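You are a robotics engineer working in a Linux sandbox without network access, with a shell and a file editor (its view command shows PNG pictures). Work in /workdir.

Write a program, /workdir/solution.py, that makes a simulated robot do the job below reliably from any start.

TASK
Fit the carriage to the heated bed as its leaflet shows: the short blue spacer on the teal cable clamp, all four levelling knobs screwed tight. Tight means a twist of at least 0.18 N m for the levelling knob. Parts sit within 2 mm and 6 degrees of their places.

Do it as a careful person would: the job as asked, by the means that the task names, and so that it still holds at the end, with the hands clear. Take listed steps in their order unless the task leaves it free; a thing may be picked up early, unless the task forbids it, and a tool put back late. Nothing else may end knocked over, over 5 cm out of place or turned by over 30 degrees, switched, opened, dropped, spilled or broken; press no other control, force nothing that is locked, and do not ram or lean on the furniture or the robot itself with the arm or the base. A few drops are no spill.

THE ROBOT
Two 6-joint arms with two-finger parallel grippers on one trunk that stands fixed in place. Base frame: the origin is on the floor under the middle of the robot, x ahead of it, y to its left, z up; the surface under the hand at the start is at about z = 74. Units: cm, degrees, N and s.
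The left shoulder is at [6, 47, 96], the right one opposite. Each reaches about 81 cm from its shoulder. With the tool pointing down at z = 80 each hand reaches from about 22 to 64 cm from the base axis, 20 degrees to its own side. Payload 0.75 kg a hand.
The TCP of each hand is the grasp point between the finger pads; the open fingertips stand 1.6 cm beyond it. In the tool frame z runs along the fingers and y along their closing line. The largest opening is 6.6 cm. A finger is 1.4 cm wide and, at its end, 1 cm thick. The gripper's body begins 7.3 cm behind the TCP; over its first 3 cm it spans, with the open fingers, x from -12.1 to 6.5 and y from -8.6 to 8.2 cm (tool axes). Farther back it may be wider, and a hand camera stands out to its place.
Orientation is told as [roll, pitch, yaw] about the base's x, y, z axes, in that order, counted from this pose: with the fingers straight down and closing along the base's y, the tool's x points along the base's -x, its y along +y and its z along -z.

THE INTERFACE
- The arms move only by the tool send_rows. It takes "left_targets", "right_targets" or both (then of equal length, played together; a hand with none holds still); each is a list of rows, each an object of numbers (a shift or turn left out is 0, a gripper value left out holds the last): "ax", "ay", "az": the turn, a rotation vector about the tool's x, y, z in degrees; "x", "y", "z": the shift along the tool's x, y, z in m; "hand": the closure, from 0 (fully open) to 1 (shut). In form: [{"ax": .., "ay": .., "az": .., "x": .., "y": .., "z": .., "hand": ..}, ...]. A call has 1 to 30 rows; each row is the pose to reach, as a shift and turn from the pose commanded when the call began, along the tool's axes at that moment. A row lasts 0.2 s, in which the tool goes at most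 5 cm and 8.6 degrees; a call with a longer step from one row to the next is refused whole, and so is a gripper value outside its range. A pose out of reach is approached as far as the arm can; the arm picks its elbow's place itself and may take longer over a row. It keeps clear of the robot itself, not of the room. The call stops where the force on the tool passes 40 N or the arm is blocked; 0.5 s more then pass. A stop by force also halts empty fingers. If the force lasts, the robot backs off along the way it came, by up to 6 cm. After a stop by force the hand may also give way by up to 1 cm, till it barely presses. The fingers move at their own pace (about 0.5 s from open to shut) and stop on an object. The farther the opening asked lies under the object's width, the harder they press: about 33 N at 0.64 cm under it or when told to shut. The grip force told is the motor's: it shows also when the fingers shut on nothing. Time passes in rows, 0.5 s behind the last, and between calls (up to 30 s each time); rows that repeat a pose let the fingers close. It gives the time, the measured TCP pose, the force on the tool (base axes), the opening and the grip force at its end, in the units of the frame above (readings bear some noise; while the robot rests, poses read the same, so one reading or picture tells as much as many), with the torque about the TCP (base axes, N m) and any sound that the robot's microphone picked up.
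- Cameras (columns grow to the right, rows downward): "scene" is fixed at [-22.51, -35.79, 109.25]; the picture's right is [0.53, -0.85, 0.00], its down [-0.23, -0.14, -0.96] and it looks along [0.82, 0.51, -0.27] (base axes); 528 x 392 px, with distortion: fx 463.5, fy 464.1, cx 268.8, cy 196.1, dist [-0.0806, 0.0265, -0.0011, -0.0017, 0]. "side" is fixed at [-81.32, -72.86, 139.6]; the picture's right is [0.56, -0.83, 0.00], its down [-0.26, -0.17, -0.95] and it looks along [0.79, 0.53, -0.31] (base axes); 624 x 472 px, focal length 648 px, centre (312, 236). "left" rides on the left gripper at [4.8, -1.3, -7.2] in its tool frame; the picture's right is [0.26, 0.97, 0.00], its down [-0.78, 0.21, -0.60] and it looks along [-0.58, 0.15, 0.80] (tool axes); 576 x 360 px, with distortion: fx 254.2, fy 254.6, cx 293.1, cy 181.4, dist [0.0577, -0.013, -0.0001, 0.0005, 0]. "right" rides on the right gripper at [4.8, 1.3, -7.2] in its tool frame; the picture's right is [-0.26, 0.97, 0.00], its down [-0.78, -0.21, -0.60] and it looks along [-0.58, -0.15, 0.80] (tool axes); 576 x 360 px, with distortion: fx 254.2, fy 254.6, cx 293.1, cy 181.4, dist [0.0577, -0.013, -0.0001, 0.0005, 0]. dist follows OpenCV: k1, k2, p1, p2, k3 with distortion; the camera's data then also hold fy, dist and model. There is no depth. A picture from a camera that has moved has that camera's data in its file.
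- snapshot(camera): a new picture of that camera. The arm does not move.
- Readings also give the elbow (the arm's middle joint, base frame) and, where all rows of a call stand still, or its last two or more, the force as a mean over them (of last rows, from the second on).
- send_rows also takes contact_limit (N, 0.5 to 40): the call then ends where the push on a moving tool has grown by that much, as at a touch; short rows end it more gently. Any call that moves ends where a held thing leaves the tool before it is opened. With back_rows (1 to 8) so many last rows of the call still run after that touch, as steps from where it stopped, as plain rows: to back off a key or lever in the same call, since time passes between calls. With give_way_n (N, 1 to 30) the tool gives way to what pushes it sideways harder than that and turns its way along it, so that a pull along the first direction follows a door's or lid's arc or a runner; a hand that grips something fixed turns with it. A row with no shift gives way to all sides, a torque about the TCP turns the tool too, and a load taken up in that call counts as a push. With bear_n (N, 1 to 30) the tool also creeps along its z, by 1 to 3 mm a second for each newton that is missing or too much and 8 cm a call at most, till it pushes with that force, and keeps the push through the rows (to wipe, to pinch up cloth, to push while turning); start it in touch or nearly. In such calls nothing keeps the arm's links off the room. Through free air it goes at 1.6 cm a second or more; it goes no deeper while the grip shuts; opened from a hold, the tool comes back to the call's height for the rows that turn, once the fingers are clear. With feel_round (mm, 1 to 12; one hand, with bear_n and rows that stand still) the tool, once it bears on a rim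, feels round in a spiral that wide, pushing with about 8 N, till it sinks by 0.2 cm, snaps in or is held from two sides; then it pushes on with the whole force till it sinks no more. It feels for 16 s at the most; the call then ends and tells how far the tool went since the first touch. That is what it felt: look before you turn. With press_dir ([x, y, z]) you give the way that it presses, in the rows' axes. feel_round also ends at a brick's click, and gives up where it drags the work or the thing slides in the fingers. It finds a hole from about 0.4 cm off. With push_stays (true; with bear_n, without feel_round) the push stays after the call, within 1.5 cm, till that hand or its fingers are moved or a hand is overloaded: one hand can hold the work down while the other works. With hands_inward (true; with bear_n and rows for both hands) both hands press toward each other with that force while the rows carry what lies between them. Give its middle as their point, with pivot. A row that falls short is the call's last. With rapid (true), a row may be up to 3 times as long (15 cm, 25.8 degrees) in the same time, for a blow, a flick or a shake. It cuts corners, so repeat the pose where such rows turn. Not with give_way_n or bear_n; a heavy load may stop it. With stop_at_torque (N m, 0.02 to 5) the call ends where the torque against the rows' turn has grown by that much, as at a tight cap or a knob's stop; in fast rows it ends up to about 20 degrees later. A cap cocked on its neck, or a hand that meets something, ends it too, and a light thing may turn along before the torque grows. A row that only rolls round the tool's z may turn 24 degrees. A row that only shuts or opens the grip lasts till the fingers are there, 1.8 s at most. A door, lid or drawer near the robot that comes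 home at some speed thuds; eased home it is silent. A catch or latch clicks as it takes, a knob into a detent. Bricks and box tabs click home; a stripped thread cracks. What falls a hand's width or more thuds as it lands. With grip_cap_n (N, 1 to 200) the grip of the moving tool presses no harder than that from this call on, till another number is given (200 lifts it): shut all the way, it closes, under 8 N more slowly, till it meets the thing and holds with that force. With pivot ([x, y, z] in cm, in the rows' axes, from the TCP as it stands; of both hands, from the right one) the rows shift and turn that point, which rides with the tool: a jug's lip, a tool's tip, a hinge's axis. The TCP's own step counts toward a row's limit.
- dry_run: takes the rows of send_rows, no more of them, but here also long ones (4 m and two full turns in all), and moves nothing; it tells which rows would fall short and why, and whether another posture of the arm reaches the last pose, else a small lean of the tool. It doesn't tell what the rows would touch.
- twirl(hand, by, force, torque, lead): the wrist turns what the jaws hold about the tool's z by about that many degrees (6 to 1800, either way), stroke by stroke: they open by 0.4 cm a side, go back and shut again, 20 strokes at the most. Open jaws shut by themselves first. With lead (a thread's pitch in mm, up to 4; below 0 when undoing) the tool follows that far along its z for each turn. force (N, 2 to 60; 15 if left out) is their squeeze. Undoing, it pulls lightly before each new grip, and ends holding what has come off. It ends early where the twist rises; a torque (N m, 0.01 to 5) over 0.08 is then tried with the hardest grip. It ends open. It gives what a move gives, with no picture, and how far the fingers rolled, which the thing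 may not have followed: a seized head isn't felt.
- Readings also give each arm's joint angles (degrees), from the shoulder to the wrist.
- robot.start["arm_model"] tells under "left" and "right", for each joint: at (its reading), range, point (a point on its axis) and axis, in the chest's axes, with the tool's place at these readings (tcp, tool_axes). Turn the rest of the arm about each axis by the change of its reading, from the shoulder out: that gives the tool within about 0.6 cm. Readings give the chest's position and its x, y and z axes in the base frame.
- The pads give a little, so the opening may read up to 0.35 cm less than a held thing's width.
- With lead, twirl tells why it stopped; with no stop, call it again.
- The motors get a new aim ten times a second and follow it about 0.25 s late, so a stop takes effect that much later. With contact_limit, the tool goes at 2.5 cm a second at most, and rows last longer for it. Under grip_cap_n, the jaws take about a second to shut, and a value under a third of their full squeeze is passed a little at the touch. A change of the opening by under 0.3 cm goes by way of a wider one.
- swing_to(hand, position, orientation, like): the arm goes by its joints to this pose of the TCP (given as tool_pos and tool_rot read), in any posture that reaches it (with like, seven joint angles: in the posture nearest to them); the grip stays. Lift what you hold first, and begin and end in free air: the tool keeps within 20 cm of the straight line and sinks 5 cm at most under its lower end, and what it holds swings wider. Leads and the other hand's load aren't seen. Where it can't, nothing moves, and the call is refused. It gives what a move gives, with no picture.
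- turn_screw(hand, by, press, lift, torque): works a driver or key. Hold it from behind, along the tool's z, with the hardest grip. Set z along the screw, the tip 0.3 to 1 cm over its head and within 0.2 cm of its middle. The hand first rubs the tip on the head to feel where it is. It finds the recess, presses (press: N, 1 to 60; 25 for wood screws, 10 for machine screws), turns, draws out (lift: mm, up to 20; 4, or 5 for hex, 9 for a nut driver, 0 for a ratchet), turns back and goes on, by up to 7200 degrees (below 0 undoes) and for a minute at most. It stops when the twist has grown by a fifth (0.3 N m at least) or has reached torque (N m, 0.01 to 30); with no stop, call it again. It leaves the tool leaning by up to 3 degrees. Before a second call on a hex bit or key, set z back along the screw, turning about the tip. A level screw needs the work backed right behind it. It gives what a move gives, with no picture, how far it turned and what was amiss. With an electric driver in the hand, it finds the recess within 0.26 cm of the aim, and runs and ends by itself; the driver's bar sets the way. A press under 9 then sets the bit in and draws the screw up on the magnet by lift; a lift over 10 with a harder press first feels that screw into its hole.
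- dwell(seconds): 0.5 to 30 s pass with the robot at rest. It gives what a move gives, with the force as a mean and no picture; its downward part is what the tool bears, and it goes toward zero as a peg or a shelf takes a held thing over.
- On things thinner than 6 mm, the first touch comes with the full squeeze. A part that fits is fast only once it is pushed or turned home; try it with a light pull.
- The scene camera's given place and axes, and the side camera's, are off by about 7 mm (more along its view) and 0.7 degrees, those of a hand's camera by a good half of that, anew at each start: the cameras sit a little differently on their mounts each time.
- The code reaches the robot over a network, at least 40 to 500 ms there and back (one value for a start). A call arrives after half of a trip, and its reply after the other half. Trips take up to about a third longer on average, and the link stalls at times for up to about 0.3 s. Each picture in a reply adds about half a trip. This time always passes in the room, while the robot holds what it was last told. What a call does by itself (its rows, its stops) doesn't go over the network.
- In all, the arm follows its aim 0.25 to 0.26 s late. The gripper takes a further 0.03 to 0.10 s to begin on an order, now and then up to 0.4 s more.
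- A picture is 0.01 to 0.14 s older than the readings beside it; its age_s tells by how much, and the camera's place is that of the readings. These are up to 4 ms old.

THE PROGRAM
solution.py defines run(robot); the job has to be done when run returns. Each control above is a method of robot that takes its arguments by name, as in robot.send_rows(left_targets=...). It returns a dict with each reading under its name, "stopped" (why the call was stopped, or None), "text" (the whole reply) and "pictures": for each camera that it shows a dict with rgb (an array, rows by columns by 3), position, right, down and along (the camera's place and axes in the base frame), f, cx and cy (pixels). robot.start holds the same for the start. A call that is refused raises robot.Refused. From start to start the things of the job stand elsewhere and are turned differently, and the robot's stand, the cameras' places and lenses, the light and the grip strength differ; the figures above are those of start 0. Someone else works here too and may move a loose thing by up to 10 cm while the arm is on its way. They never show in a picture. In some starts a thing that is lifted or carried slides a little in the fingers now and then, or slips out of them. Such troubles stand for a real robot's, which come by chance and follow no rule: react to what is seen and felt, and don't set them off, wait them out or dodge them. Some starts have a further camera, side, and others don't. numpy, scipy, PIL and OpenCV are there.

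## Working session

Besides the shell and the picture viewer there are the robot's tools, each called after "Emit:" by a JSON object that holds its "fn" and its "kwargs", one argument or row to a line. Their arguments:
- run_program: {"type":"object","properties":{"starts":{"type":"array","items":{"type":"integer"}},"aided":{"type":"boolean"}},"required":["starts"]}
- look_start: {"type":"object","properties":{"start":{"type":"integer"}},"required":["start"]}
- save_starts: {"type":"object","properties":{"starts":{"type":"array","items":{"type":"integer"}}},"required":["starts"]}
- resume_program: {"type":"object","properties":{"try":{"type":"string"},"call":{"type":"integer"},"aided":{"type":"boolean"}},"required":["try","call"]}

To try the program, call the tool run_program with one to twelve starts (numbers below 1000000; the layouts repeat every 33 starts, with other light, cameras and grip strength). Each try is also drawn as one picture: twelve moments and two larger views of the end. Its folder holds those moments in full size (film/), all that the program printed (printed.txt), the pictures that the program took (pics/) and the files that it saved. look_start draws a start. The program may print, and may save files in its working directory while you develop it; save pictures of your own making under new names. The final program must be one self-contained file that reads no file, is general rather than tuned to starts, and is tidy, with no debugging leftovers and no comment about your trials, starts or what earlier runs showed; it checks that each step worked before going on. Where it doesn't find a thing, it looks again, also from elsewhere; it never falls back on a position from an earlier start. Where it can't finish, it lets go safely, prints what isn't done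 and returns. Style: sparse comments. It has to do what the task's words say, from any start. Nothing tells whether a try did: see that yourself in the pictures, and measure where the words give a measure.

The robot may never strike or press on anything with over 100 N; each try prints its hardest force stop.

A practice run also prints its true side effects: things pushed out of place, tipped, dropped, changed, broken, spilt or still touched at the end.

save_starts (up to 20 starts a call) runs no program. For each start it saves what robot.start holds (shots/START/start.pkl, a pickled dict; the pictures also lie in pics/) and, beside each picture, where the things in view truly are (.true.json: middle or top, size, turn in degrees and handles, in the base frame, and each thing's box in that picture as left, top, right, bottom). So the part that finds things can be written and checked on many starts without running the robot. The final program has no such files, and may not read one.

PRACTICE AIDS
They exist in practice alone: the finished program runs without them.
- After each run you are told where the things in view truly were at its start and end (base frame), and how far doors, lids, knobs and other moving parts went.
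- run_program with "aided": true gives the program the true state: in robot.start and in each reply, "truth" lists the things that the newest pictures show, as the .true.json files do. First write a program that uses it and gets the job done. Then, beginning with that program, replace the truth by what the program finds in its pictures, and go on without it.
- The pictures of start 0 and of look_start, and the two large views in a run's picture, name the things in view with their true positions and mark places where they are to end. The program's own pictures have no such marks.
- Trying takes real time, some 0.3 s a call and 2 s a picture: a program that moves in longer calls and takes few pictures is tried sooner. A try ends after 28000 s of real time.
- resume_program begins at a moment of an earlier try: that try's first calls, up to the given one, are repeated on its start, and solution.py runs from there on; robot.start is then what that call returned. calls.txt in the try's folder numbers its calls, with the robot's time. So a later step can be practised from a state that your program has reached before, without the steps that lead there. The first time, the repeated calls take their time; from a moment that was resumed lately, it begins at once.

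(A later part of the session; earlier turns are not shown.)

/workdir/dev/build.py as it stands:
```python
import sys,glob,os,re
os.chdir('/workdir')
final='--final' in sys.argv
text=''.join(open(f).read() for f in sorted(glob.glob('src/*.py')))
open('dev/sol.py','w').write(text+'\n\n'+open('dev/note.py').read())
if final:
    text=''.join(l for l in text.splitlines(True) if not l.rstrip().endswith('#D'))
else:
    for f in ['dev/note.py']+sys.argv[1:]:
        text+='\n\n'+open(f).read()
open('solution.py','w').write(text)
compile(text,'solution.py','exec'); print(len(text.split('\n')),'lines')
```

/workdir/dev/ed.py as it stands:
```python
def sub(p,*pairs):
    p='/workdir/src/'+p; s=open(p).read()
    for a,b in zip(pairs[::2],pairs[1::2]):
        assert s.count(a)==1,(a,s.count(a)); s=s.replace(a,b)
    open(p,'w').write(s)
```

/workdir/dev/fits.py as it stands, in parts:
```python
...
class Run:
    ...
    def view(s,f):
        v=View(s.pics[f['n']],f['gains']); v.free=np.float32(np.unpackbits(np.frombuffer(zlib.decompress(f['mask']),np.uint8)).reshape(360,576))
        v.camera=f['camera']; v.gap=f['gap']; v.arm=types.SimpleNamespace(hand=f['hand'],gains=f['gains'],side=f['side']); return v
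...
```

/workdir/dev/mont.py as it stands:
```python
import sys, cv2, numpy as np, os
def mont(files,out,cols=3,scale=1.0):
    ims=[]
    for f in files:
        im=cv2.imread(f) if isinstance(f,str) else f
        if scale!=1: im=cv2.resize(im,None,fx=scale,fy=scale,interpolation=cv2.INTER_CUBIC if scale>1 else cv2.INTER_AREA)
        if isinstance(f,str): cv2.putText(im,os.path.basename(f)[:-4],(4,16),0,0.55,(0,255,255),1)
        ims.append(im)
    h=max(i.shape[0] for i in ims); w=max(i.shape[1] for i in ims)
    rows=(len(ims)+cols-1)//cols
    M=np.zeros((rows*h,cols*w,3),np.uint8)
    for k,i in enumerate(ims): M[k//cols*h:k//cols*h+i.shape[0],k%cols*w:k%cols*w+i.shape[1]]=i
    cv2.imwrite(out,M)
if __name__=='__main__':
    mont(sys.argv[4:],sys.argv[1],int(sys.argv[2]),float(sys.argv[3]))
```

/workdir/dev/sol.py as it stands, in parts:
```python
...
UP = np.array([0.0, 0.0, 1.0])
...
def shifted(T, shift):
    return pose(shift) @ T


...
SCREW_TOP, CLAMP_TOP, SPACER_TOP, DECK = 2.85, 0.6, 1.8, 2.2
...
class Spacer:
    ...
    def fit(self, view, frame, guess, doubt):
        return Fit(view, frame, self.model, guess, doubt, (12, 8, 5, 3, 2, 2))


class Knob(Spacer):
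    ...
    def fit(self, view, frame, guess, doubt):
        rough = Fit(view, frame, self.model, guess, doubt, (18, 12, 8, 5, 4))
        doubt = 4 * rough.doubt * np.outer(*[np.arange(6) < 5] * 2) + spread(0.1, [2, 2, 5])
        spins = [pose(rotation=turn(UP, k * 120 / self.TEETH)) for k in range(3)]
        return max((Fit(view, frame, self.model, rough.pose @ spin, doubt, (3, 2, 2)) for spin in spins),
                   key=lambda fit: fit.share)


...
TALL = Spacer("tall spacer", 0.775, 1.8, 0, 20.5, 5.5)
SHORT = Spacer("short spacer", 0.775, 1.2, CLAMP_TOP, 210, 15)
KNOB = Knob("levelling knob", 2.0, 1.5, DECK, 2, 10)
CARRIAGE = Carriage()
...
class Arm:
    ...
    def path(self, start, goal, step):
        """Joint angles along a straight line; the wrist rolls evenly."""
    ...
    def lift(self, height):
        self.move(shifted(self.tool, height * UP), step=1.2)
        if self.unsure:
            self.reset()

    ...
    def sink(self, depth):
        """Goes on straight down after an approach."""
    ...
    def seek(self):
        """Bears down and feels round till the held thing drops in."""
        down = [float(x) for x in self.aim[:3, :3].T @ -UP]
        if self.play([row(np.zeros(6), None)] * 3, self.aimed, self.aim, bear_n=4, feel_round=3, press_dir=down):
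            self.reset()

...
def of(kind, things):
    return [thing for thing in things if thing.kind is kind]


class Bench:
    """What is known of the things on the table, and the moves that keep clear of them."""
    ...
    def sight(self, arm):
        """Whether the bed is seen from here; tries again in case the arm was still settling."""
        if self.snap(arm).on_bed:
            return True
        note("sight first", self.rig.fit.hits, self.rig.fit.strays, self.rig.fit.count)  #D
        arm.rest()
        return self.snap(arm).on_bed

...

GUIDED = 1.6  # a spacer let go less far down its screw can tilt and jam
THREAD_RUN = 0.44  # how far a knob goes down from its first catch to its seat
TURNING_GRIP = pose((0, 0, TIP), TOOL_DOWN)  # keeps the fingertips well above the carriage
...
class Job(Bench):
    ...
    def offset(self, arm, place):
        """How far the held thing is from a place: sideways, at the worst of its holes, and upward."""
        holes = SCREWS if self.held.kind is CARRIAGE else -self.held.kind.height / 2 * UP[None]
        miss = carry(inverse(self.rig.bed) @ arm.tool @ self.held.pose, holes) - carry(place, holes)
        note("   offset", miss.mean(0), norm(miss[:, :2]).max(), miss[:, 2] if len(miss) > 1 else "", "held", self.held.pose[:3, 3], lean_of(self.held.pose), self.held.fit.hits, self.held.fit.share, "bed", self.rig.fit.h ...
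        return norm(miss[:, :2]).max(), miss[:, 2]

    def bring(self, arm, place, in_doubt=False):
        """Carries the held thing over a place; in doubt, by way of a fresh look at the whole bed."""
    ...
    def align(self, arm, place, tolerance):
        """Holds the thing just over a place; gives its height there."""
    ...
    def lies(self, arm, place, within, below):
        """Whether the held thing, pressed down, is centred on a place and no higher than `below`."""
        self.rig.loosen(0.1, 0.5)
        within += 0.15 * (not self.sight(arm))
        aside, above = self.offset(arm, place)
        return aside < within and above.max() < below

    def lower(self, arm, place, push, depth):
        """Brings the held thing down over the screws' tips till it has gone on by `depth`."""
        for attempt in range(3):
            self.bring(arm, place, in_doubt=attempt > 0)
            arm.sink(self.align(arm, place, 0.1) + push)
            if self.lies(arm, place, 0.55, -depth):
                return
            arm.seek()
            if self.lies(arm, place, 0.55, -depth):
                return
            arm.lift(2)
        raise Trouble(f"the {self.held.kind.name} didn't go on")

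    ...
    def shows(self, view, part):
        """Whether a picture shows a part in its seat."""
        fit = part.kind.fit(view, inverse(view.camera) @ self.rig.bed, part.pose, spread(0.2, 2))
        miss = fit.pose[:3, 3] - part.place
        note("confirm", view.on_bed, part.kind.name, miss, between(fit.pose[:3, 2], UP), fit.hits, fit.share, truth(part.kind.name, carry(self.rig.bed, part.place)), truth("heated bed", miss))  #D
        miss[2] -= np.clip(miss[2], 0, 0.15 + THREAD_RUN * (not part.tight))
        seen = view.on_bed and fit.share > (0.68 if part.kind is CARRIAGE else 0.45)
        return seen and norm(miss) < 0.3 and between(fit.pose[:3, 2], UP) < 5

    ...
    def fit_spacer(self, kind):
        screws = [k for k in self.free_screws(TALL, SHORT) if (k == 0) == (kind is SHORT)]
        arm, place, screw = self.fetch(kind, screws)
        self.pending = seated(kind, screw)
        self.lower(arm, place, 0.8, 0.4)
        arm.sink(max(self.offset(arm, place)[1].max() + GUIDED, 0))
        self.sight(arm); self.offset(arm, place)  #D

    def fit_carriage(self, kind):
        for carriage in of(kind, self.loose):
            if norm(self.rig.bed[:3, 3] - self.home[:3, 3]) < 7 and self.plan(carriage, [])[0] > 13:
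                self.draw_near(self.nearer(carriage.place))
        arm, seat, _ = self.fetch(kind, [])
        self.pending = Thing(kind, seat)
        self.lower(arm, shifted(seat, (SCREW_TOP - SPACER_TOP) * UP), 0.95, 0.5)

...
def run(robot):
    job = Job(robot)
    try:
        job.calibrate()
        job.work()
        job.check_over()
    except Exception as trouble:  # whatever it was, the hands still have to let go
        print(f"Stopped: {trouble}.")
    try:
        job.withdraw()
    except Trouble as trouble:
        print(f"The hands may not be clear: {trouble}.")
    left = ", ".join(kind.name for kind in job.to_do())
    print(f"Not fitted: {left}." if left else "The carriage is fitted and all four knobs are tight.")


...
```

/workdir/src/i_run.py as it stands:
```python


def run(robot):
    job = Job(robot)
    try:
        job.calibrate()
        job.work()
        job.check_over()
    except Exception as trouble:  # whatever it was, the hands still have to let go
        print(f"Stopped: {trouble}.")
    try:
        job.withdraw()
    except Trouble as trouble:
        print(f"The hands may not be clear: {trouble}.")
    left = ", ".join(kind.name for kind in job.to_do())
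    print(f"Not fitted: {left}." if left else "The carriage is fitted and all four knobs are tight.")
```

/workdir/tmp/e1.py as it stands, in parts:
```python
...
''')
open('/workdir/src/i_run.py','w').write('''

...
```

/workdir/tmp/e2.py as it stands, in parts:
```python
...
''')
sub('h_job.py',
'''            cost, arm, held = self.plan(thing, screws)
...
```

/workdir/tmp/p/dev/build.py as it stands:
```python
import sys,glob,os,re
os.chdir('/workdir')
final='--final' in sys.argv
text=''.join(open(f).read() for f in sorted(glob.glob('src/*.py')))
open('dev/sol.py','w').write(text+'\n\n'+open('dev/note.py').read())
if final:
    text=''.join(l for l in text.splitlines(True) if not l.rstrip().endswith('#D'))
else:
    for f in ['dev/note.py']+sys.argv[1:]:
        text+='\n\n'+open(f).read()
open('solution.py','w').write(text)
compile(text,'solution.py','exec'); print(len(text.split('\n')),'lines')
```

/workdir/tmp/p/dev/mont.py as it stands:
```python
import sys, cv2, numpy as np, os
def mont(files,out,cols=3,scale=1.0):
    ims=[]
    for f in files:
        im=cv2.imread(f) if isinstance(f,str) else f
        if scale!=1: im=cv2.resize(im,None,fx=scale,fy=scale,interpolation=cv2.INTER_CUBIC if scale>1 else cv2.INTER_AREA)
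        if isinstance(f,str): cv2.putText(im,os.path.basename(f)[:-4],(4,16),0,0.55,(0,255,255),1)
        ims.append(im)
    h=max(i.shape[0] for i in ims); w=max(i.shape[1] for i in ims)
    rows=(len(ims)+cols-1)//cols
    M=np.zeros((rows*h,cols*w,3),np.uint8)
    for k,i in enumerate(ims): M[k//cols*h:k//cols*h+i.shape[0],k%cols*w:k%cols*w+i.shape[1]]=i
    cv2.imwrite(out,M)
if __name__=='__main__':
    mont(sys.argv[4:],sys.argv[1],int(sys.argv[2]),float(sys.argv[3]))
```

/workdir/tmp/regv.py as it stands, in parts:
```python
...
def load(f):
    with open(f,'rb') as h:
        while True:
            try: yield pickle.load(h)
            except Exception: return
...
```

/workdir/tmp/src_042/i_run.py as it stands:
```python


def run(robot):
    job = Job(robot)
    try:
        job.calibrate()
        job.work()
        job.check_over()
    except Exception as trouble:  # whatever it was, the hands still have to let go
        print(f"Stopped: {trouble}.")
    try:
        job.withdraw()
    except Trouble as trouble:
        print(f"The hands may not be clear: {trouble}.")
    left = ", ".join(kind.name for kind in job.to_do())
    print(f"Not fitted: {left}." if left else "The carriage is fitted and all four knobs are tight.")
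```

```bash
cd /workdir; cat tmp/mont.py; sed -n 92,101p runs/052_start5054/notes.txt | cut -c1-260; ls runs/052_start5054/pics | sed -n 1,5p; ls runs/052_start5054/pics | wc -l
```

```text
import sys, glob, cv2, numpy as np, os
r, lo, hi = sys.argv[1], int(sys.argv[2]), int(sys.argv[3])
out = sys.argv[4] if len(sys.argv)>4 else 'tmp/m.png'
fs = [f for f in sorted(glob.glob(f'runs/{r}/pics/*.png')) if lo<=int(os.path.basename(f).split('_')[0])<=hi]
tiles=[]
for f in fs:
    t=cv2.resize(cv2.imread(f),(320,200),interpolation=cv2.INTER_AREA)
    cv2.putText(t,r[-4:]+' '+os.path.basename(f)[:-4],(4,16),0,0.5,(0,255,255),1); tiles.append(t)
while len(tiles)%4: tiles.append(np.zeros((200,320,3),np.uint8))
cv2.imwrite(out,np.vstack([np.hstack(tiles[i:i+4]) for i in range(0,len(tiles),4)]))
 198  384 hover short spacer [-0.02  0.02  0.03] 60 0.97 lean -0.00 left
 199  388 at [-0.12 -0.1   0.04] F[-2.4, 1.3, 4.0] T[0.11, 0.21, -0.03] gap3.18 
 202  391 picked <[0.51 0.   1.23] z[-0.  0. -1.] y180> <[0.51 0.02 1.25] z[ 0.05  0.   -1.  ] y180> 29 0.83 F[0.0, 0.3, -5.7] T[-0.1, -0.24, 0.03] gap1.47 
 202  391 destination 1.33 <[6.   7.2  3.45] z[0. 0. 1.] y20> 0
 208  404    offset [-0.05 -0.07  0.51] 0.09  held [0.52 0.02 1.24] -2.49 30 0.86 bed 109 0.93 F [-0.5  0.   3.1] TRUE [47.5, 12.6, 79.2] y113 t2 TRUE [41.9, 5.4, 76.5] y-90 t0
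 210  407    offset [ 0.04 -0.   -0.42] 0.04  held [0.44 0.03 1.4 ] -1.39 30 0.86 bed 106 0.95 F [-1.   1.7 10.8] TRUE [47.6, 12.6, 78.1] y113 t2 TRUE [41.9, 5.4, 76.5] y-90 t0
 210  407    offset [ 0.04 -0.   -0.42] 0.04  held [0.44 0.03 1.4 ] -1.39 30 0.86 bed 106 0.95 F [-1.   1.7 10.8] TRUE [47.6, 12.6, 78.1] y113 t2 TRUE [41.9, 5.4, 76.5] y-90 t0
 212  410    offset [-0.12 -0.   -2.02] 0.12  held [0.53 0.02 1.22] -1.51 16 0.46 bed 95 0.94 F [ 2.  -2.   2.8] TRUE [47.5, 12.6, 76.6] y113 t2 TRUE [41.9, 5.4, 76.5] y-90 t0
 216  414 confirm True short spacer [-0.09 -0.02  0.16] 0.57 44 0.71 TRUE [47.5, 12.6, 76.5] y113 t0 TRUE [41.9, 5.4, 76.5] y-90 t0
 216  414 CHECKPOINT carriage
000_left.json
000_left.png
000_right.json
000_right.png
000_scene.json
362
```

```bash
cd /workdir; ls runs/052_start5054/pics | grep png | awk -F_ '$1>=205 && $1<=217'; python3 - <<'E'
import cv2,glob,numpy as np
fs=['runs/052_start5054/pics/210_left.png','runs/052_start5054/pics/212_left.png']
import os
fs=[f for f in sorted(glob.glob('runs/052_start5054/pics/*.png')) if 208<=int(os.path.basename(f).split('_')[0])<=213]
fs+=[f for f in sorted(glob.glob('runs/052_start5063/pics/*.png')) if 159<=int(os.path.basename(f).split('_')[0])<=164]
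print(fs)
t=[cv2.imread(f) for f in fs]
while len(t)%3: t.append(np.zeros_like(t[0]))
cv2.imwrite('tmp/m1.png',np.vstack([np.hstack(t[i:i+3]) for i in range(0,len(t),3)]))
E
```

```text
207_right.png
211_right.png
213_right.png
215_right.png
217_right.png
['runs/052_start5054/pics/211_right.png', 'runs/052_start5054/pics/213_right.png', 'runs/052_start5063/pics/160_left.png', 'runs/052_start5063/pics/163_left.png']
```

View /workdir/tmp/m1.png

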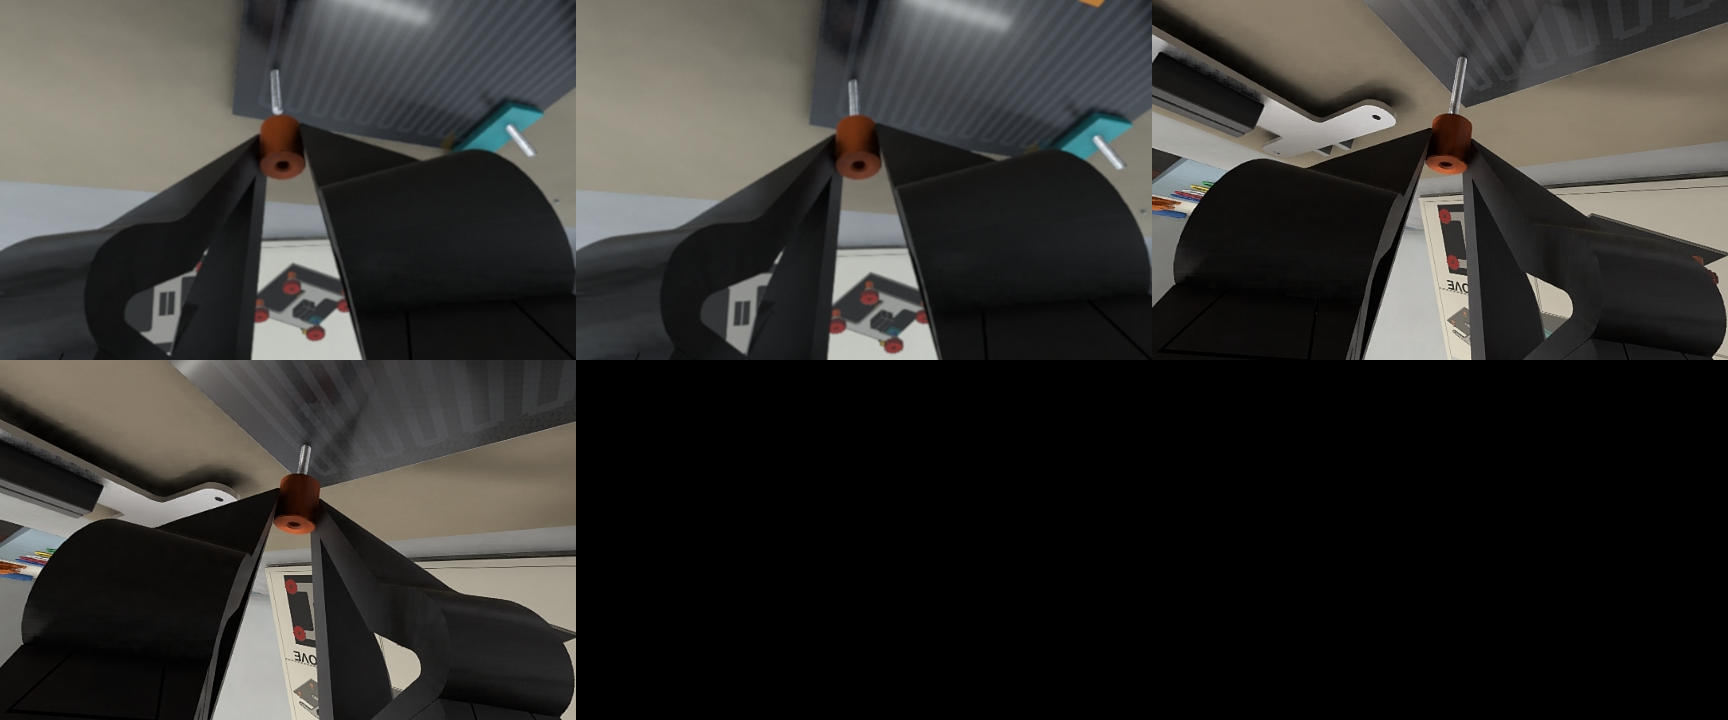

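```bash
cd /workdir; python3 - <<'E'
import cv2,glob,numpy as np,os
fs=[f for f in sorted(glob.glob('runs/052_start5054/pics/*.png')) if 403<=int(os.path.basename(f).split('_')[0])<=411]
fs+=[f for f in sorted(glob.glob('runs/052_start5063/pics/*.png')) if 292<=int(os.path.basename(f).split('_')[0])<=300]
print(fs)
t=[cv2.resize(cv2.imread(f)[40:240,150:430],None,fx=2,fy=2) for f in fs]
while len(t)%3: t.append(np.zeros_like(t[0]))
cv2.imwrite('tmp/m1.png',np.vstack([np.hstack(t[i:i+3]) for i in range(0,len(t),3)]))
E
```

```text
['runs/052_start5054/pics/404_left.png', 'runs/052_start5054/pics/406_left.png', 'runs/052_start5054/pics/410_left.png', 'runs/052_start5063/pics/295_left.png', 'runs/052_start5063/pics/299_left.png']
```

View /workdir/tmp/m1.png

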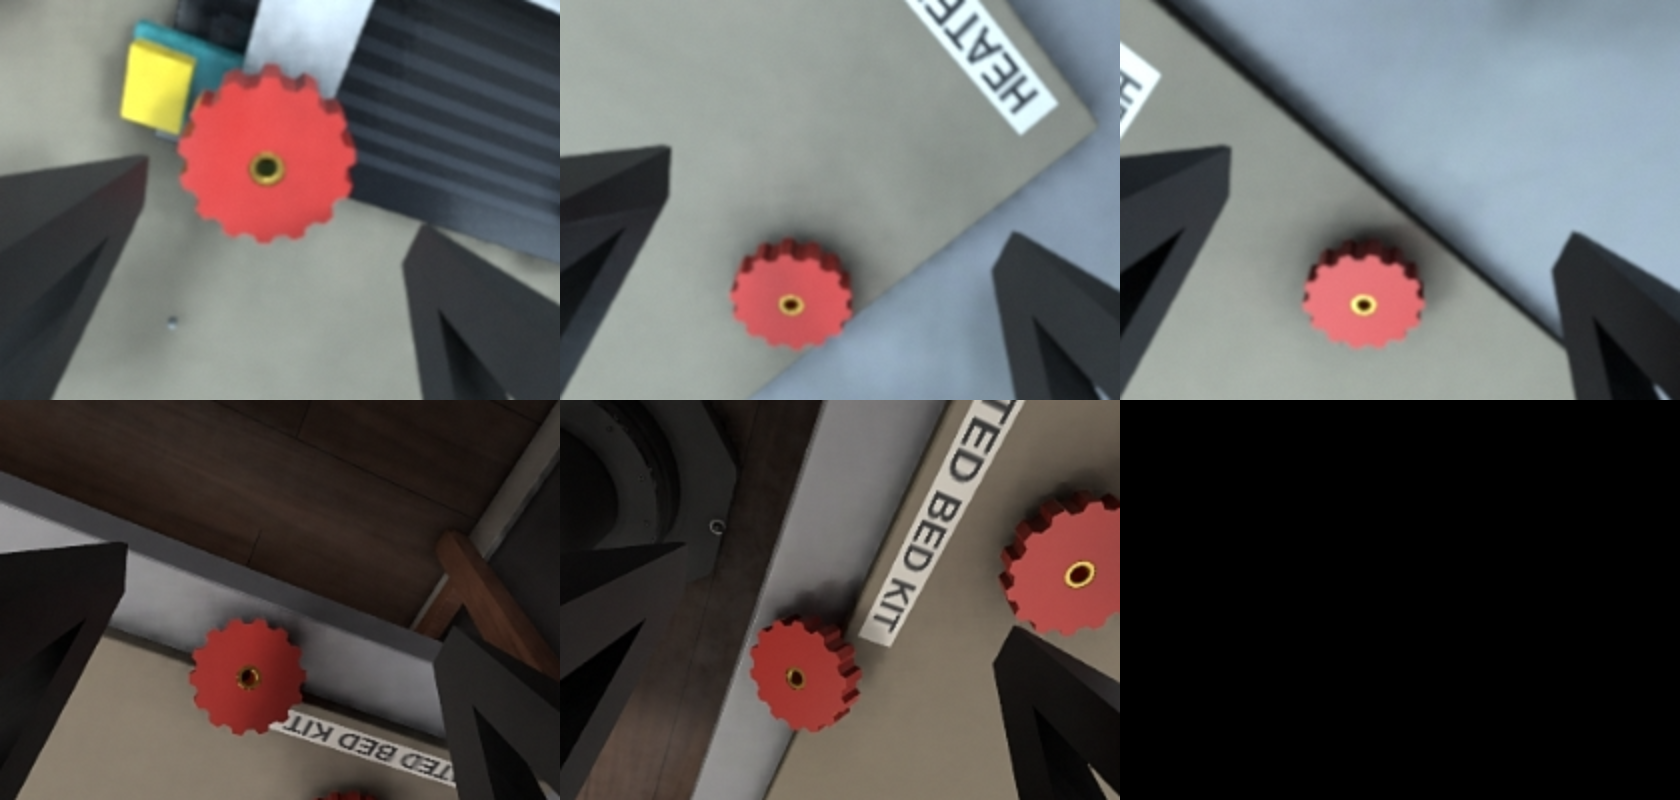

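```bash
cd /workdir; head -5 runs/052_start5054/calls.txt | cut -c1-200; awk '{print}' runs/052_start5054/calls.txt | grep -n snapshot | grep -E " 40[0-9]\.| 41[01]\." | cut -c1-200; cat dev/note.py | head -40; python3 -c "
import json;print(json.load(open('runs/052_start5054/pics/211_right.json')))"
```

```text
1 0.8 s swing_to
2 1.6 s swing_to
3 5.0 s send_rows
4 7.2 s send_rows
5 7.2 s snapshot
206:206 400.9 s snapshot
208:208 404.3 s snapshot
210:210 407.2 s snapshot
212:212 410.1 s snapshot
import pickle, time, sys
np.set_printoptions(suppress=True,precision=2,linewidth=250)
LOG=None
class Log:
    def __init__(s,robot,n=0):
        global LOG; LOG=s
        s.r=robot; s.start=robot.start; s.Refused=robot.Refused; s.f=open('log.pkl','wb'); s.notes=open('notes.txt','w'); s.n=n; s.t=0; s.truth=[]; s.put('start',{},robot.start)
    def put(s,n,kw,r):
        s.t=r.get('t',s.t); s.last=r
        if r.get('truth'): s.truth=r['truth']
        pickle.dump((n,kw,r),s.f); s.f.flush()
    def __getattr__(s,n):
        if n=="fits": raise AttributeError(n)
        def f(**kw):
            r=getattr(s.r,n)(**kw); s.n+=1; s.put(n,kw,r); return r
        return f
def fmt(x):
    if isinstance(x,float): return '%.2f'%x
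    if isinstance(x,np.ndarray) and x.shape==(4,4): return '<%s z%s y%.0f>'%(x[:3,3].round(2),x[:3,2].round(2),heading(x[:3,0]))
    return str(x)
def note(*a):
    print('%4d %4.0f'%(LOG.n,LOG.t) if LOG else '',*map(fmt,a),flush=True,file=LOG.notes if LOG else sys.stdout)
def truth(name,near):
    ts=[t for t in (LOG.truth if LOG else []) if name in t['name'] and 'kit' not in t['name'] and 'leaflet' not in t['name']]
    if not ts: return ''
    t=min(ts,key=lambda t:norm(np.array(t['centre'])[:2]-near[:2]))
    return 'TRUE %s y%.0f t%.0f'%(t['centre'],t['yaw'],t['tilt'])
def felt(a):
    r=a.reply; s=a.side
    return 'F%s T%s gap%.2f %s'%(r[s+'_contact_force'],r[s+'_wrist_torque'],a.gap,[x for x in r['text'].split('\n') if not x.startswith(('left_','right_','chest','t:')) and 'allow a turn' not in x] and [x[:95] for x in r['text'].split('\n') if x.startswith(('the ','stopped','sound','heard')) or not x.startswith(('left','right','chest','t:'))] or '')
def checkpoint(job,tag):
    if LOG is None: return
    robots=[a.robot for a in job.rig.arms]
    state=dict(arms=[{k:v for k,v in vars(a).items() if k not in('robot','reply')} for a in job.rig.arms],rig={k:getattr(job.rig,k) for k in('bed','doubt','prior')},
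      job={k:v for k,v in vars(job).items() if k not in('rig','loose','fitted','held','working','origin','pending')},
      loose=[(t.kind.name,t.pose,vars(t).get('range')) for t in job.loose],fitted=[(t.kind.name,t.pose) for t in job.fitted],working=job.working and job.working.side)
    for a in state['arms']: a['chain']=vars(a['chain']); a['slack']=vars(a['slack'])
    pickle.dump(state,open('cp_%04d.pkl'%LOG.n,'wb')); note('CHECKPOINT',tag)
def restore(job,path):
    st=pickle.load(open(path,'rb')); kinds={k.name:k for k in(TALL,SHORT,KNOB,CARRIAGE)}
{'position': [40.52, -3.29, 86.68], 'right': [-0.2201, 0.9714, 0.0893], 'down': [0.5771, 0.0559, 0.8148], 'along': [0.7865, 0.2309, -0.5728], 'f': 254.2, 'cx': 293.1, 'cy': 181.4, 'fy': 254.6, 'dist': [0.0577, -0.013, -0.0001, 0.0005, 0], 'model': 'radial', 'age_s': 0.034}
```

```bash
cd /workdir; python3 - <<'E'
import cv2,pickle,numpy as np
def pics(run,ns):
    f=open(f'runs/{run}/log.pkl','rb'); out=[]; i=0
    while i<=max(ns):
        n,kw,r=pickle.load(f)
        if i in ns: out.append(r['pictures'][kw['camera']]['rgb'][...,::-1])
        i+=1
    return out
t=pics('052_start5054',[208,210,212])+pics('052_start5063',[159,161,163])
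t=[cv2.resize(np.ascontiguousarray(x[40:240,150:430]),None,fx=2,fy=2) for x in t]
cv2.imwrite('tmp/m1.png',np.vstack([np.hstack(t[i:i+3]) for i in range(0,len(t),3)]))
E
```

```text
(no output)
```

View /workdir/tmp/m1.png

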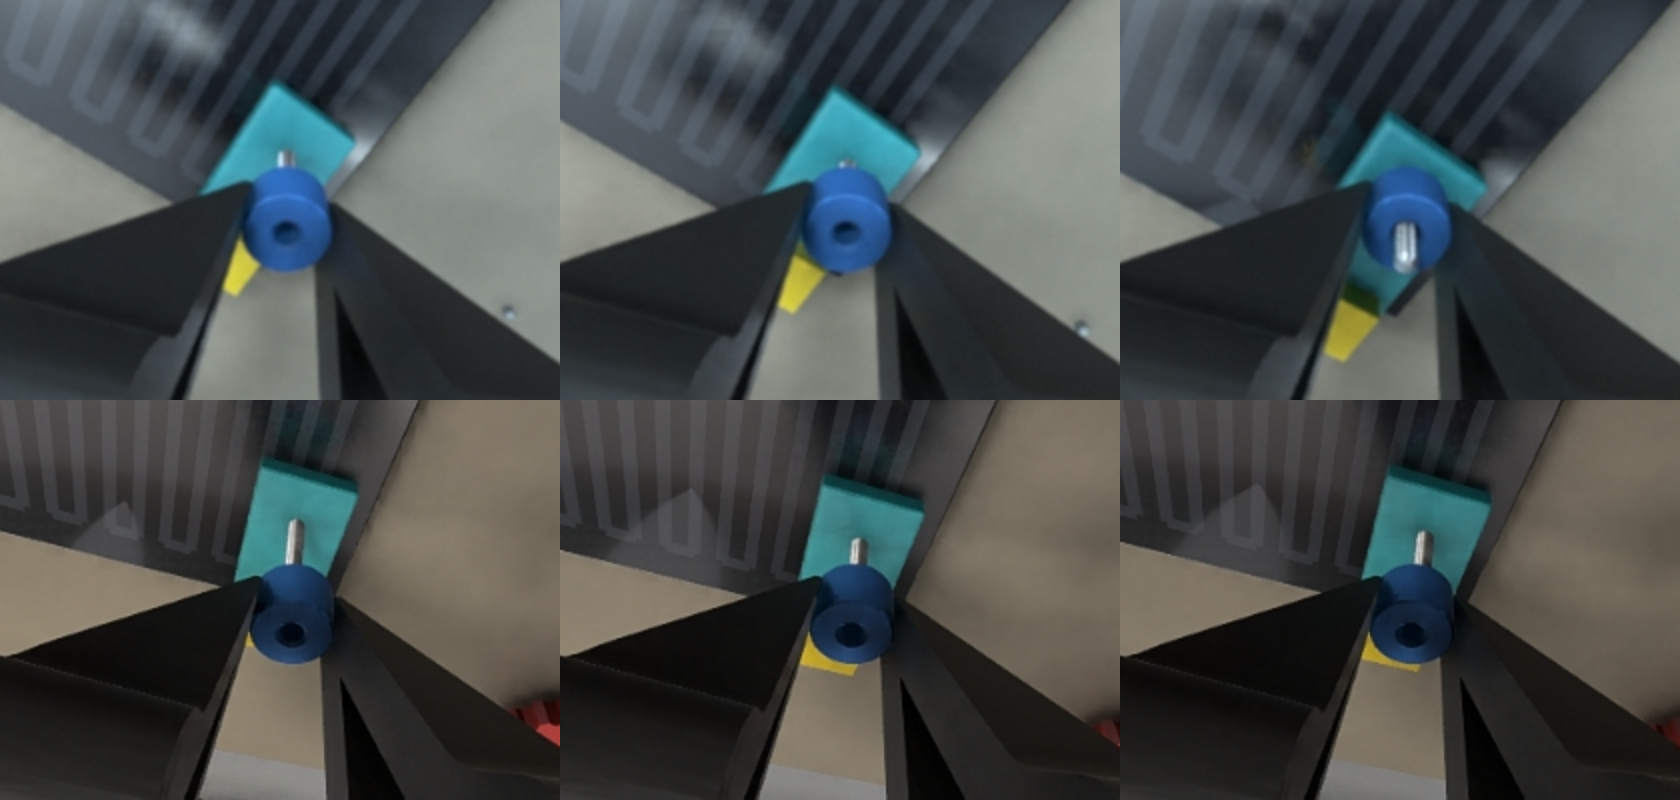

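```bash
cd /workdir; python3 - <<'E'
import sys; sys.path.insert(0,'dev')
from ed import sub
sub('h_job.py',
'''GUIDED = 1.6  # a spacer let go less far down its screw can tilt and jam
''',
'''SPACER_PUSHES = ((0.8, 0.4), (1.6, 0.7))  # a spacer let go near its screw's tip can tilt and jam
CARRIAGE_PUSHES = ((0.95, 0.5),)
''',
'''    def lower(self, arm, place, push, depth):
        """Brings the held thing down over the screws' tips till it has gone on by `depth`."""
        for attempt in range(3):
            self.bring(arm, place, in_doubt=attempt > 0)
            arm.sink(self.align(arm, place, 0.1) + push)
            if self.lies(arm, place, 0.55, -depth):
                return
            arm.seek()
            if self.lies(arm, place, 0.55, -depth):
                return
            arm.lift(2)
''',
'''    def goes_on(self, arm, place, aim, least):
        """Pushes the held thing to `aim` below a place; whether it gets at least `least` below it."""
        arm.sink(max(self.offset(arm, place)[1].mean() + aim, 0))
        if self.lies(arm, place, 0.55, -least):
            return True
        arm.seek()
        return self.lies(arm, place, 0.55, -least)

    def lower(self, arm, place, pushes):
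        """Brings the held thing down over the screws' tips."""
        for attempt in range(3):
            self.bring(arm, place, in_doubt=attempt > 0)
            self.align(arm, place, 0.1)
            if all(self.goes_on(arm, place, *push) for push in pushes):
                return
            arm.lift(2)
''',
'''        self.lower(arm, place, 0.8, 0.4)
        arm.sink(max(self.offset(arm, place)[1].max() + GUIDED, 0))
        self.sight(arm); self.offset(arm, place)  #D
''',
'''        self.lower(arm, place, SPACER_PUSHES)
''',
'''(SCREW_TOP - SPACER_TOP) * UP), 0.95, 0.5)''','''(SCREW_TOP - SPACER_TOP) * UP), CARRIAGE_PUSHES)''',
'''        seen = view.on_bed and fit.share > (0.68 if part.kind is CARRIAGE else 0.45)
''',
'''        bare = part.kind is CARRIAGE and not of(KNOB, self.fitted)
        seen = view.on_bed and fit.share > (0.68 if bare else 0.45)
''')
sub('i_run.py','''f"Not fitted: {left}."''','''f"Not done, or not seen to be done: {left}."''')
E
grep -n "GUIDED\|\.lower(" -r src dev/*.py | grep -v sol.py; cat dev/jam.py; cat dev/main.py; for d in runs/0[345][0-9]_*; do [ -f $d/notes.txt ] && grep -h "offset" $d/notes.txt ; done | wc -l
```

```text
src/h_job.py:321:        self.lower(arm, place, SPACER_PUSHES)
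src/h_job.py:329:        self.lower(arm, shifted(seat, (SCREW_TOP - SPACER_TOP) * UP), CARRIAGE_PUSHES)
plain_fit=Job.fit_spacer
DONE=set()
def fit_spacer(job,kind):
    key=len(job.fitted)
    if key in DONE: return plain_fit(job,kind)
    DONE.add(key)
    screws = [k for k in job.free_screws(TALL, SHORT) if (k == 0) == (kind is SHORT)]
    arm, place, screw = job.fetch(kind, screws)
    job.pending = seated(kind, screw)
    job.bring(arm,place); up=job.align(arm,place,0.1)
    want=(-0.42,0.1,-0.42,-0.3)[key]
    for _ in range(4):
        if up-want>0.08: arm.sink(up-want); job.sight(arm); up=job.offset(arm,place)[1].max()
    tip=carry(job.rig.bed,SCREWS[screw]+(SCREW_TOP-0.22)*UP)
    sign=-1 if lean_of(job.held.pose)>0 else 1
    for s in (sign,-sign):
        goal=pose(tip)@pose(rotation=turn(arm.tool[:3,1],13*s))@pose(-tip)@arm.tool
        if arm.chain.posture(goal) is not None: arm.move(goal,step=0.6); break
    job.sight(arm); job.offset(arm,place); note('INJECT tilt')
Job.fit_spacer=fit_spacer
Job.to_do=(lambda plain: lambda job:[k for k in plain(job) if k in (TALL,SHORT)])(Job.to_do)
Job.check_over=lambda job:None
plain_run=run
def run(robot):
    import os,json,traceback
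    cfg=json.load(open('/workdir/dev/resume.json')) if robot.start['t']>0 else None
    robot=Log(robot,cfg['call'] if cfg else 0)
    try:
        if cfg:
            job=Job(robot); restore(job,'/workdir/runs/%s/cp_%04d.pkl'%(cfg['try'],cfg['call'])); job.work(); job.withdraw()
        else: plain_run(robot)
        note('END')
    except Exception as e: note('FAILED',traceback.format_exc()); print('FAILED',repr(e))
    note('cpu',time.process_time())
1999
```

```bash
cd /workdir; grep -n "SCREW_TOP\s*=\|SPACER_TOP\s*=\|SCREW_TOP,\|DECK\s*=" src/c_*.py; for d in runs/0[345][0-9]_*; do [ -f $d/notes.txt ] && grep -h -B3 "confirm.*carriage" $d/notes.txt | grep offset | cut -c11-75 | tail -2 | tr '\n' '|' && echo; done | grep . | tail -50
```

```text
src/c_models.py:39:SCREW_TOP, CLAMP_TOP, SPACER_TOP, DECK = 2.85, 0.6, 1.8, 2.2
   offset [ 0.13 -0.   -0.94] 0.15 [-0.97 -0.96 -0.91 -0.92] held|
   offset [-0.07 -0.06  0.27] 0.10 [0.27 0.26 0.27 0.29] held [0.|   offset [ 0.06 -0.07 -0.92] 0.10 [-0.92 -0.91 -0.93 -0.93] held|
   offset [-0.09 -0.05  0.26] 0.11 [0.2  0.27 0.33 0.25] held [0.|   offset [ 0.02 -0.07 -0.93] 0.08 [-0.97 -0.93 -0.89 -0.94] held|
   offset [-0.04 -0.08  0.39] 0.09 [0.37 0.39 0.42 0.39] held [0.|   offset [ 0.04 -0.08 -1.  ] 0.14 [-1.06 -0.95 -0.94 -1.05] held|
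   offset [ 0.07 -0.06 -0.76] 0.12 [-0.59 -0.88 -0.93 -0.64] held|
   offset [ 0.   -0.04  0.4 ] 0.05 [0.39 0.43 0.41 0.37] held [0.|   offset [ 0.11 -0.04 -0.96] 0.12 [-0.96 -0.96 -0.95 -0.96] held|
   offset [-0.01 -0.01  0.35] 0.03 [0.36 0.37 0.35 0.34] held [0.|   offset [ 0.03 -0.09 -0.89] 0.11 [-0.88 -0.87 -0.9  -0.91] held|
   offset [ 0.02 -0.1  -0.94] 0.12 [-0.96 -0.92 -0.92 -0.96] held|
   offset [ 0.06 -0.03 -0.78] 0.08 [-0.62 -0.96 -0.95 -0.6 ] held|
   offset [0.01 0.1  0.4 ] 0.11 [0.4  0.39 0.39 0.4 ] held [ 0.17|   offset [ 0.11  0.02 -0.94] 0.11 [-0.92 -0.98 -0.97 -0.9 ] held|
   offset [-0.08 -0.06  0.35] 0.10 [0.34 0.33 0.35 0.37] held [0.|   offset [ 0.04 -0.04 -0.94] 0.06 [-0.89 -0.97 -0.99 -0.9 ] held|
   offset [ 0.03 -0.05  0.35] 0.10 [0.38 0.33 0.32 0.36] held [0.|   offset [ 0.09 -0.08 -0.93] 0.13 [-0.93 -0.89 -0.93 -0.97] held|
   offset [-0.02 -0.11  0.36] 0.12 [0.39 0.37 0.34 0.36] held [0.|   offset [ 0.12 -0.09 -0.91] 0.15 [-0.98 -0.78 -0.83 -1.03] held|
   offset [ 0.03 -0.    0.45] 0.05 [0.41 0.5  0.48 0.39] held [0.|   offset [ 0.12 -0.04 -0.98] 0.15 [-1.   -0.93 -0.96 -1.03] held|
   offset [-0.03 -0.02  0.3 ] 0.07 [0.35 0.3  0.25 0.3 ] held [0.|   offset [-0.03 -0.06 -0.95] 0.09 [-0.91 -0.95 -0.98 -0.94] held|
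   offset [ 0.03 -0.03  0.45] 0.06 [0.45 0.46 0.44 0.44] held [ 0|   offset [ 0.1  -0.06 -0.96] 0.13 [-0.97 -0.98 -0.95 -0.94] held|
   offset [0.03 0.03 0.52] 0.08 [0.51 0.53 0.53 0.51] held [0.33 |   offset [ 0.13 -0.01 -0.96] 0.14 [-0.94 -0.95 -0.97 -0.96] held|
   offset [-0.03 -0.06  0.28] 0.09 [0.35 0.29 0.22 0.27] held [0.|   offset [-0.03 -0.14 -0.8 ] 0.15 [-0.75 -0.77 -0.85 -0.83] held|
   offset [-0.01  0.05  0.46] 0.06 [0.45 0.43 0.47 0.49] held [0.|   offset [ 0.03 -0.02 -0.99] 0.04 [-0.99 -1.   -0.98 -0.97] held|
   offset [ 0.03 -0.11 -0.99] 0.12 [-0.95 -1.05 -1.04 -0.94] held|
   offset [ 0.11 -0.07 -0.97] 0.14 [-0.96 -1.01 -0.97 -0.93] held|
   offset [-0.04  0.05  0.49] 0.07 [0.47 0.5  0.52 0.49] held [0.|   offset [ 0.03 -0.06 -0.97] 0.09 [-1.02 -0.95 -0.92 -0.98] held|
   offset [-0.06  0.02  0.5 ] 0.08 [0.52 0.46 0.47 0.53] held [0.|   offset [ 0.08  0.01 -0.94] 0.11 [-0.92 -0.95 -0.95 -0.93] held|
   offset [ 0.04 -0.03  0.41] 0.05 [0.42 0.39 0.4  0.43] held [0.|   offset [ 0.06 -0.08 -0.93] 0.11 [-0.91 -0.94 -0.94 -0.91] held|
   offset [ 0.01 -0.06  0.42] 0.06 [0.4  0.4  0.44 0.44] held [0.|   offset [ 0.07 -0.05 -0.96] 0.09 [-0.98 -0.95 -0.94 -0.97] held|
   offset [ 0.09 -0.01  0.57] 0.12 [0.57 0.54 0.56 0.59] held [ 0|   offset [ 0.14  0.   -0.77] 0.14 [-0.6  -0.92 -0.95 -0.62] held|
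   offset [ 0.02 -0.1  -1.01] 0.11 [-1.05 -1.04 -0.97 -0.98] held|
   offset [-0.02 -0.02  0.44] 0.05 [0.43 0.46 0.44 0.42] held [0.|   offset [ 0.11 -0.   -0.97] 0.13 [-0.97 -0.93 -0.96 -1.  ] held|
   offset [-0.01 -0.07  0.38] 0.09 [0.34 0.37 0.43 0.4 ] held [0.|   offset [ 0.07 -0.04 -0.93] 0.09 [-0.94 -0.95 -0.91 -0.91] held|
   offset [ 0.05 -0.06  0.46] 0.08 [0.46 0.46 0.47 0.47] held [0.|   offset [ 0.01 -0.1  -0.87] 0.10 [-0.84 -0.86 -0.91 -0.88] held|
   offset [-0.09 -0.15 -0.08] 0.18 [-0.16  0.04  0.   -0.19] held|   offset [-0.04 -0.14 -0.93] 0.16 [-1.01 -0.83 -0.84 -1.03] held|
   offset [-0.06 -0.06  0.38] 0.09 [0.38 0.36 0.38 0.4 ] held [0.|   offset [-0.03 -0.06 -0.96] 0.07 [-0.95 -0.96 -0.97 -0.96] held|
   offset [-0.01 -0.04  0.29] 0.06 [0.27 0.29 0.3  0.28] held [0.|   offset [-0.01 -0.04 -0.77] 0.05 [-0.84 -0.72 -0.71 -0.82] held|
   offset [ 0.   -0.06  0.35] 0.08 [0.35 0.37 0.36 0.34] held [ 0|   offset [-0.02 -0.07 -0.95] 0.07 [-0.97 -0.94 -0.93 -0.96] held|
   offset [-0.01 -0.05  0.4 ] 0.06 [0.36 0.39 0.44 0.41] held [ 0|   offset [ 0.07 -0.07 -0.88] 0.11 [-0.87 -0.9  -0.9  -0.86] held|
   offset [-0.04 -0.03  0.46] 0.06 [0.45 0.45 0.46 0.46] held [0.|   offset [ 0.03 -0.09 -0.83] 0.10 [-0.79 -0.84 -0.87 -0.82] held|
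   offset [-0.03  0.01  0.48] 0.04 [0.48 0.49 0.48 0.48] held [0.|   offset [ 0.08 -0.02 -0.93] 0.10 [-0.94 -0.93 -0.91 -0.92] held|
   offset [ 0.06 -0.05 -0.99] 0.09 [-0.97 -1.04 -1.01 -0.94] held|
   offset [-0.   -0.    0.54] 0.01 [0.54 0.54 0.54 0.54] held [0.|   offset [ 0.02 -0.03 -0.91] 0.04 [-0.9  -0.9  -0.92 -0.92] held|
   offset [-0.05 -0.01  0.36] 0.06 [0.43 0.32 0.29 0.39] held [0.|   offset [ 0.11  0.01 -0.86] 0.12 [-0.81 -0.9  -0.9  -0.81] held|
   offset [ 0.   -0.02  0.6 ] 0.03 [0.63 0.58 0.58 0.62] held [0.|   offset [ 0.08  0.02 -0.95] 0.10 [-0.93 -0.95 -0.96 -0.94] held|
   offset [-0.08 -0.01 -0.94] 0.09 [-0.92 -0.84 -0.95 -1.04] held|
   offset [0.02 0.08 0.38] 0.09 [0.39 0.36 0.36 0.39] held [0.42 |   offset [ 0.04 -0.05 -0.92] 0.06 [-0.9  -0.93 -0.94 -0.92] held|
   offset [ 0.06 -0.08 -0.93] 0.11 [-1.05 -0.93 -0.82 -0.94] held|
   offset [-0.05 -0.22 -0.88] 0.28 [-0.88 -0.89 -0.87 -0.86] held|
   offset [-0.02 -0.07  0.5 ] 0.08 [0.52 0.5  0.48 0.5 ] held [0.|   offset [ 0.08 -0.07 -0.96] 0.11 [-0.94 -0.98 -0.98 -0.94] held|
   offset [ 0.   -0.02  0.51] 0.04 [0.55 0.5  0.47 0.51] held [0.|   offset [ 0.08 -0.05 -0.93] 0.14 [-0.89 -0.93 -0.98 -0.94] held|
   offset [-0.03 -0.08  0.  ] 0.10 [ 0.07  0.05 -0.06 -0.05] held|   offset [ 0.04 -0.12 -0.92] 0.13 [-0.88 -0.87 -0.96 -0.97] held|
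   offset [ 0.06 -0.02  0.48] 0.07 [0.48 0.44 0.47 0.51] held [0.|   offset [ 0.1  -0.02 -0.92] 0.11 [-0.88 -0.95 -0.96 -0.89] held|
   offset [ 0.01 -0.07  0.43] 0.10 [0.41 0.41 0.45 0.46] held [0.|   offset [ 0.07 -0.04 -0.94] 0.12 [-0.91 -0.97 -0.96 -0.9 ] held|
```

```bash
cd /workdir; cat > dev/spacers.py <<'E'
Job.to_do=(lambda plain: lambda job:[k for k in plain(job) if k in (TALL,SHORT)])(Job.to_do)
Job.check_over=lambda job:None
E
echo '{"try":"052_start5063","call":140}' > dev/resume.json; python3 dev/build.py dev/spacers.py dev/main.py
```

```text
2148 lines
```

Emit:
{"fn": "resume_program", "kwargs": {
  "try": "052_start5063",
  "call": 140,
  "aided": true
}}

```text
start 5063: the program ran to its end; ended at 309 s after 31 calls; force stops 0; side effects: none; picture: runs/053_start5063/film.png
truly, at the start (base frame, cm): tall spacer middle [47.7, 35.5, 75.7], turned -57.0 degrees; tall spacer middle [36.6, 17.0, 75.7], turned -56.0 degrees; tall spacer middle [53.6, 37.0, 75.7], turned 172.0 degrees; short spacer middle [52.1, 17.4, 75.4], turned 12.0 degrees; bed carriage middle [46.8, -15.1, 76.9], turned 89.0 degrees; levelling knob middle [58.6, 24.0, 75.5], turned 12.0 degrees; levelling knob middle [38.1, 33.0, 75.5], turned 113.0 degrees; levelling knob middle [63.8, 34.9, 75.5], turned 91.0 degrees; levelling knob middle [32.4, 26.3, 75.3], turned -54.0 degrees; heated bed middle [46.9, 5.5, 76.5], turned -90.0 degrees; heated bed kit board middle [49.0, 5.5, 74.9], turned -90.0 degrees
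truly, at the end (base frame, cm): tall spacer middle [40.4, -1.7, 76.2], turned -30.0 degrees; tall spacer middle [40.5, 12.8, 76.2], turned 122.0 degrees; tall spacer middle [52.4, -1.7, 76.2], turned 167.0 degrees; short spacer middle [52.4, 12.7, 76.5], turned 104.0 degrees; bed carriage middle [46.8, -15.1, 76.9], turned 89.0 degrees; levelling knob middle [58.6, 24.0, 75.5], turned 12.0 degrees; levelling knob middle [38.1, 33.0, 75.5], turned 113.0 degrees; levelling knob middle [63.8, 34.9, 75.5], turned 91.0 degrees; levelling knob middle [32.3, 26.3, 75.3], turned -54.0 degrees; heated bed middle [46.8, 5.6, 76.5], turned -90.0 degrees; heated bed kit board middle [49.0, 5.5, 74.9], turned -90.0 degrees
```

```bash
cd /workdir; cut -c1-220 runs/053_start5063/notes.txt
```

```text
 140  252 CHECKPOINT short spacer
 142  257    wider 129 16 145 -> 129 16 145 [-0.02  0.03 -0.03  0.03 -0.06 -0.31]
 145  263 inspect short spacer <[52.69 16.97 75.37] z[-0.01 -0.01  1.  ] y0> [0.98 0.84 0.79 0.47 0.72 0.79 0.51] TRUE [52.1, 17.4, 75.4] y12 t0
 145  263 plan short spacer 2.46 left <[0.39 0.   1.38] z[-0.17  0.   -0.98] y90>
 148  269 hover short spacer [-0.03  0.07  0.07] 55 0.89 lean 10.00 left
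 149  273 at [-0.04  0.11 -0.05] F[1.8, 0.1, 2.5] T[0.1, 0.17, -0.07] gap3.16 
 152  276 picked <[0.43 0.   1.43] z[-0.18  0.   -0.98] y180> <[0.27 0.05 1.68] z[-0.18  0.   -0.98] y180> 27 0.87 F[0.1, 0.0, -3.7] T[-0.17, -0.17, -0.03] gap1.45 
 152  276 destination 2.03 <[6.   7.2  3.45] z[0. 0. 1.] y0> 0
 157  288    offset [ 0.03 -0.13  0.63] 0.13  held [0.39 0.   1.41] 8.36 26 0.87 bed 146 0.97 F [ 2.5 -1.4  3.6] TRUE [52.4, 12.6, 79.4] y104 t0 TRUE [46.8, 5.6, 76.5] y-90 t0
 159  292    offset [-0.05  0.05  0.37] 0.07  held [ 0.4  -0.    1.39] 8.17 25 0.83 bed 141 0.96 F [-1.9  1.6  3.4] TRUE [52.4, 12.8, 79.1] y103 t2 TRUE [46.8, 5.6, 76.5] y-90 t0
 159  292    offset [-0.05  0.05  0.37] 0.07  held [ 0.4  -0.    1.39] 8.17 25 0.83 bed 141 0.96 F [-1.9  1.6  3.4] TRUE [52.4, 12.8, 79.1] y103 t2 TRUE [46.8, 5.6, 76.5] y-90 t0
 161  294    offset [-0.06 -0.02 -0.71] 0.07  held [0.41 0.   1.35] 10.73 26 0.84 bed 139 0.98 F [ 1.4 -1.3  2.5] TRUE [52.4, 12.7, 78.0] y103 t1 TRUE [46.8, 5.6, 76.5] y-90 t0
 161  294    offset [-0.06 -0.02 -0.71] 0.07  held [0.41 0.   1.35] 10.73 26 0.84 bed 139 0.98 F [ 1.4 -1.3  2.5] TRUE [52.4, 12.7, 78.0] y103 t1 TRUE [46.8, 5.6, 76.5] y-90 t0
 163  297    offset [ 0.   -0.03 -1.69] 0.03  held [0.36 0.01 1.46] 12.13 19 0.61 bed 122 0.98 F [ 1.2 -0.6  2.2] TRUE [52.4, 12.7, 77.1] y104 t1 TRUE [46.8, 5.6, 76.5] y-90 t0
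 167  302 confirm True short spacer [-0.06 -0.04  0.01] 0.79 44 0.71 TRUE [52.4, 12.7, 76.5] y104 t0 TRUE [46.8, 5.6, 76.5] y-90 t0
 171  309 END
 171  309 cpu 3.32
```

```bash
cd /workdir; cat > dev/bias.py <<'E'
plain_refit=Bench.refit_held
BIAS={'n':0,'id':None}
def refit(job,view):
    h=job.held
    if BIAS['id'] is not h: BIAS['id']=h; BIAS['n']+=1; BIAS['on']=False
    shift=np.array([-0.25,0,0.5])*(h.kind is SHORT and not any(t.tries>1 for t in [job.origin[0]] if job.origin))
    if BIAS['on']: h.pose=shifted(h.pose,-shift)
    plain_refit(job,view)
    h.pose=shifted(h.pose,shift); BIAS['on']=True
Bench.refit_held=refit
E
python3 dev/build.py dev/spacers.py dev/bias.py dev/main.py
```

```text
2160 lines
```

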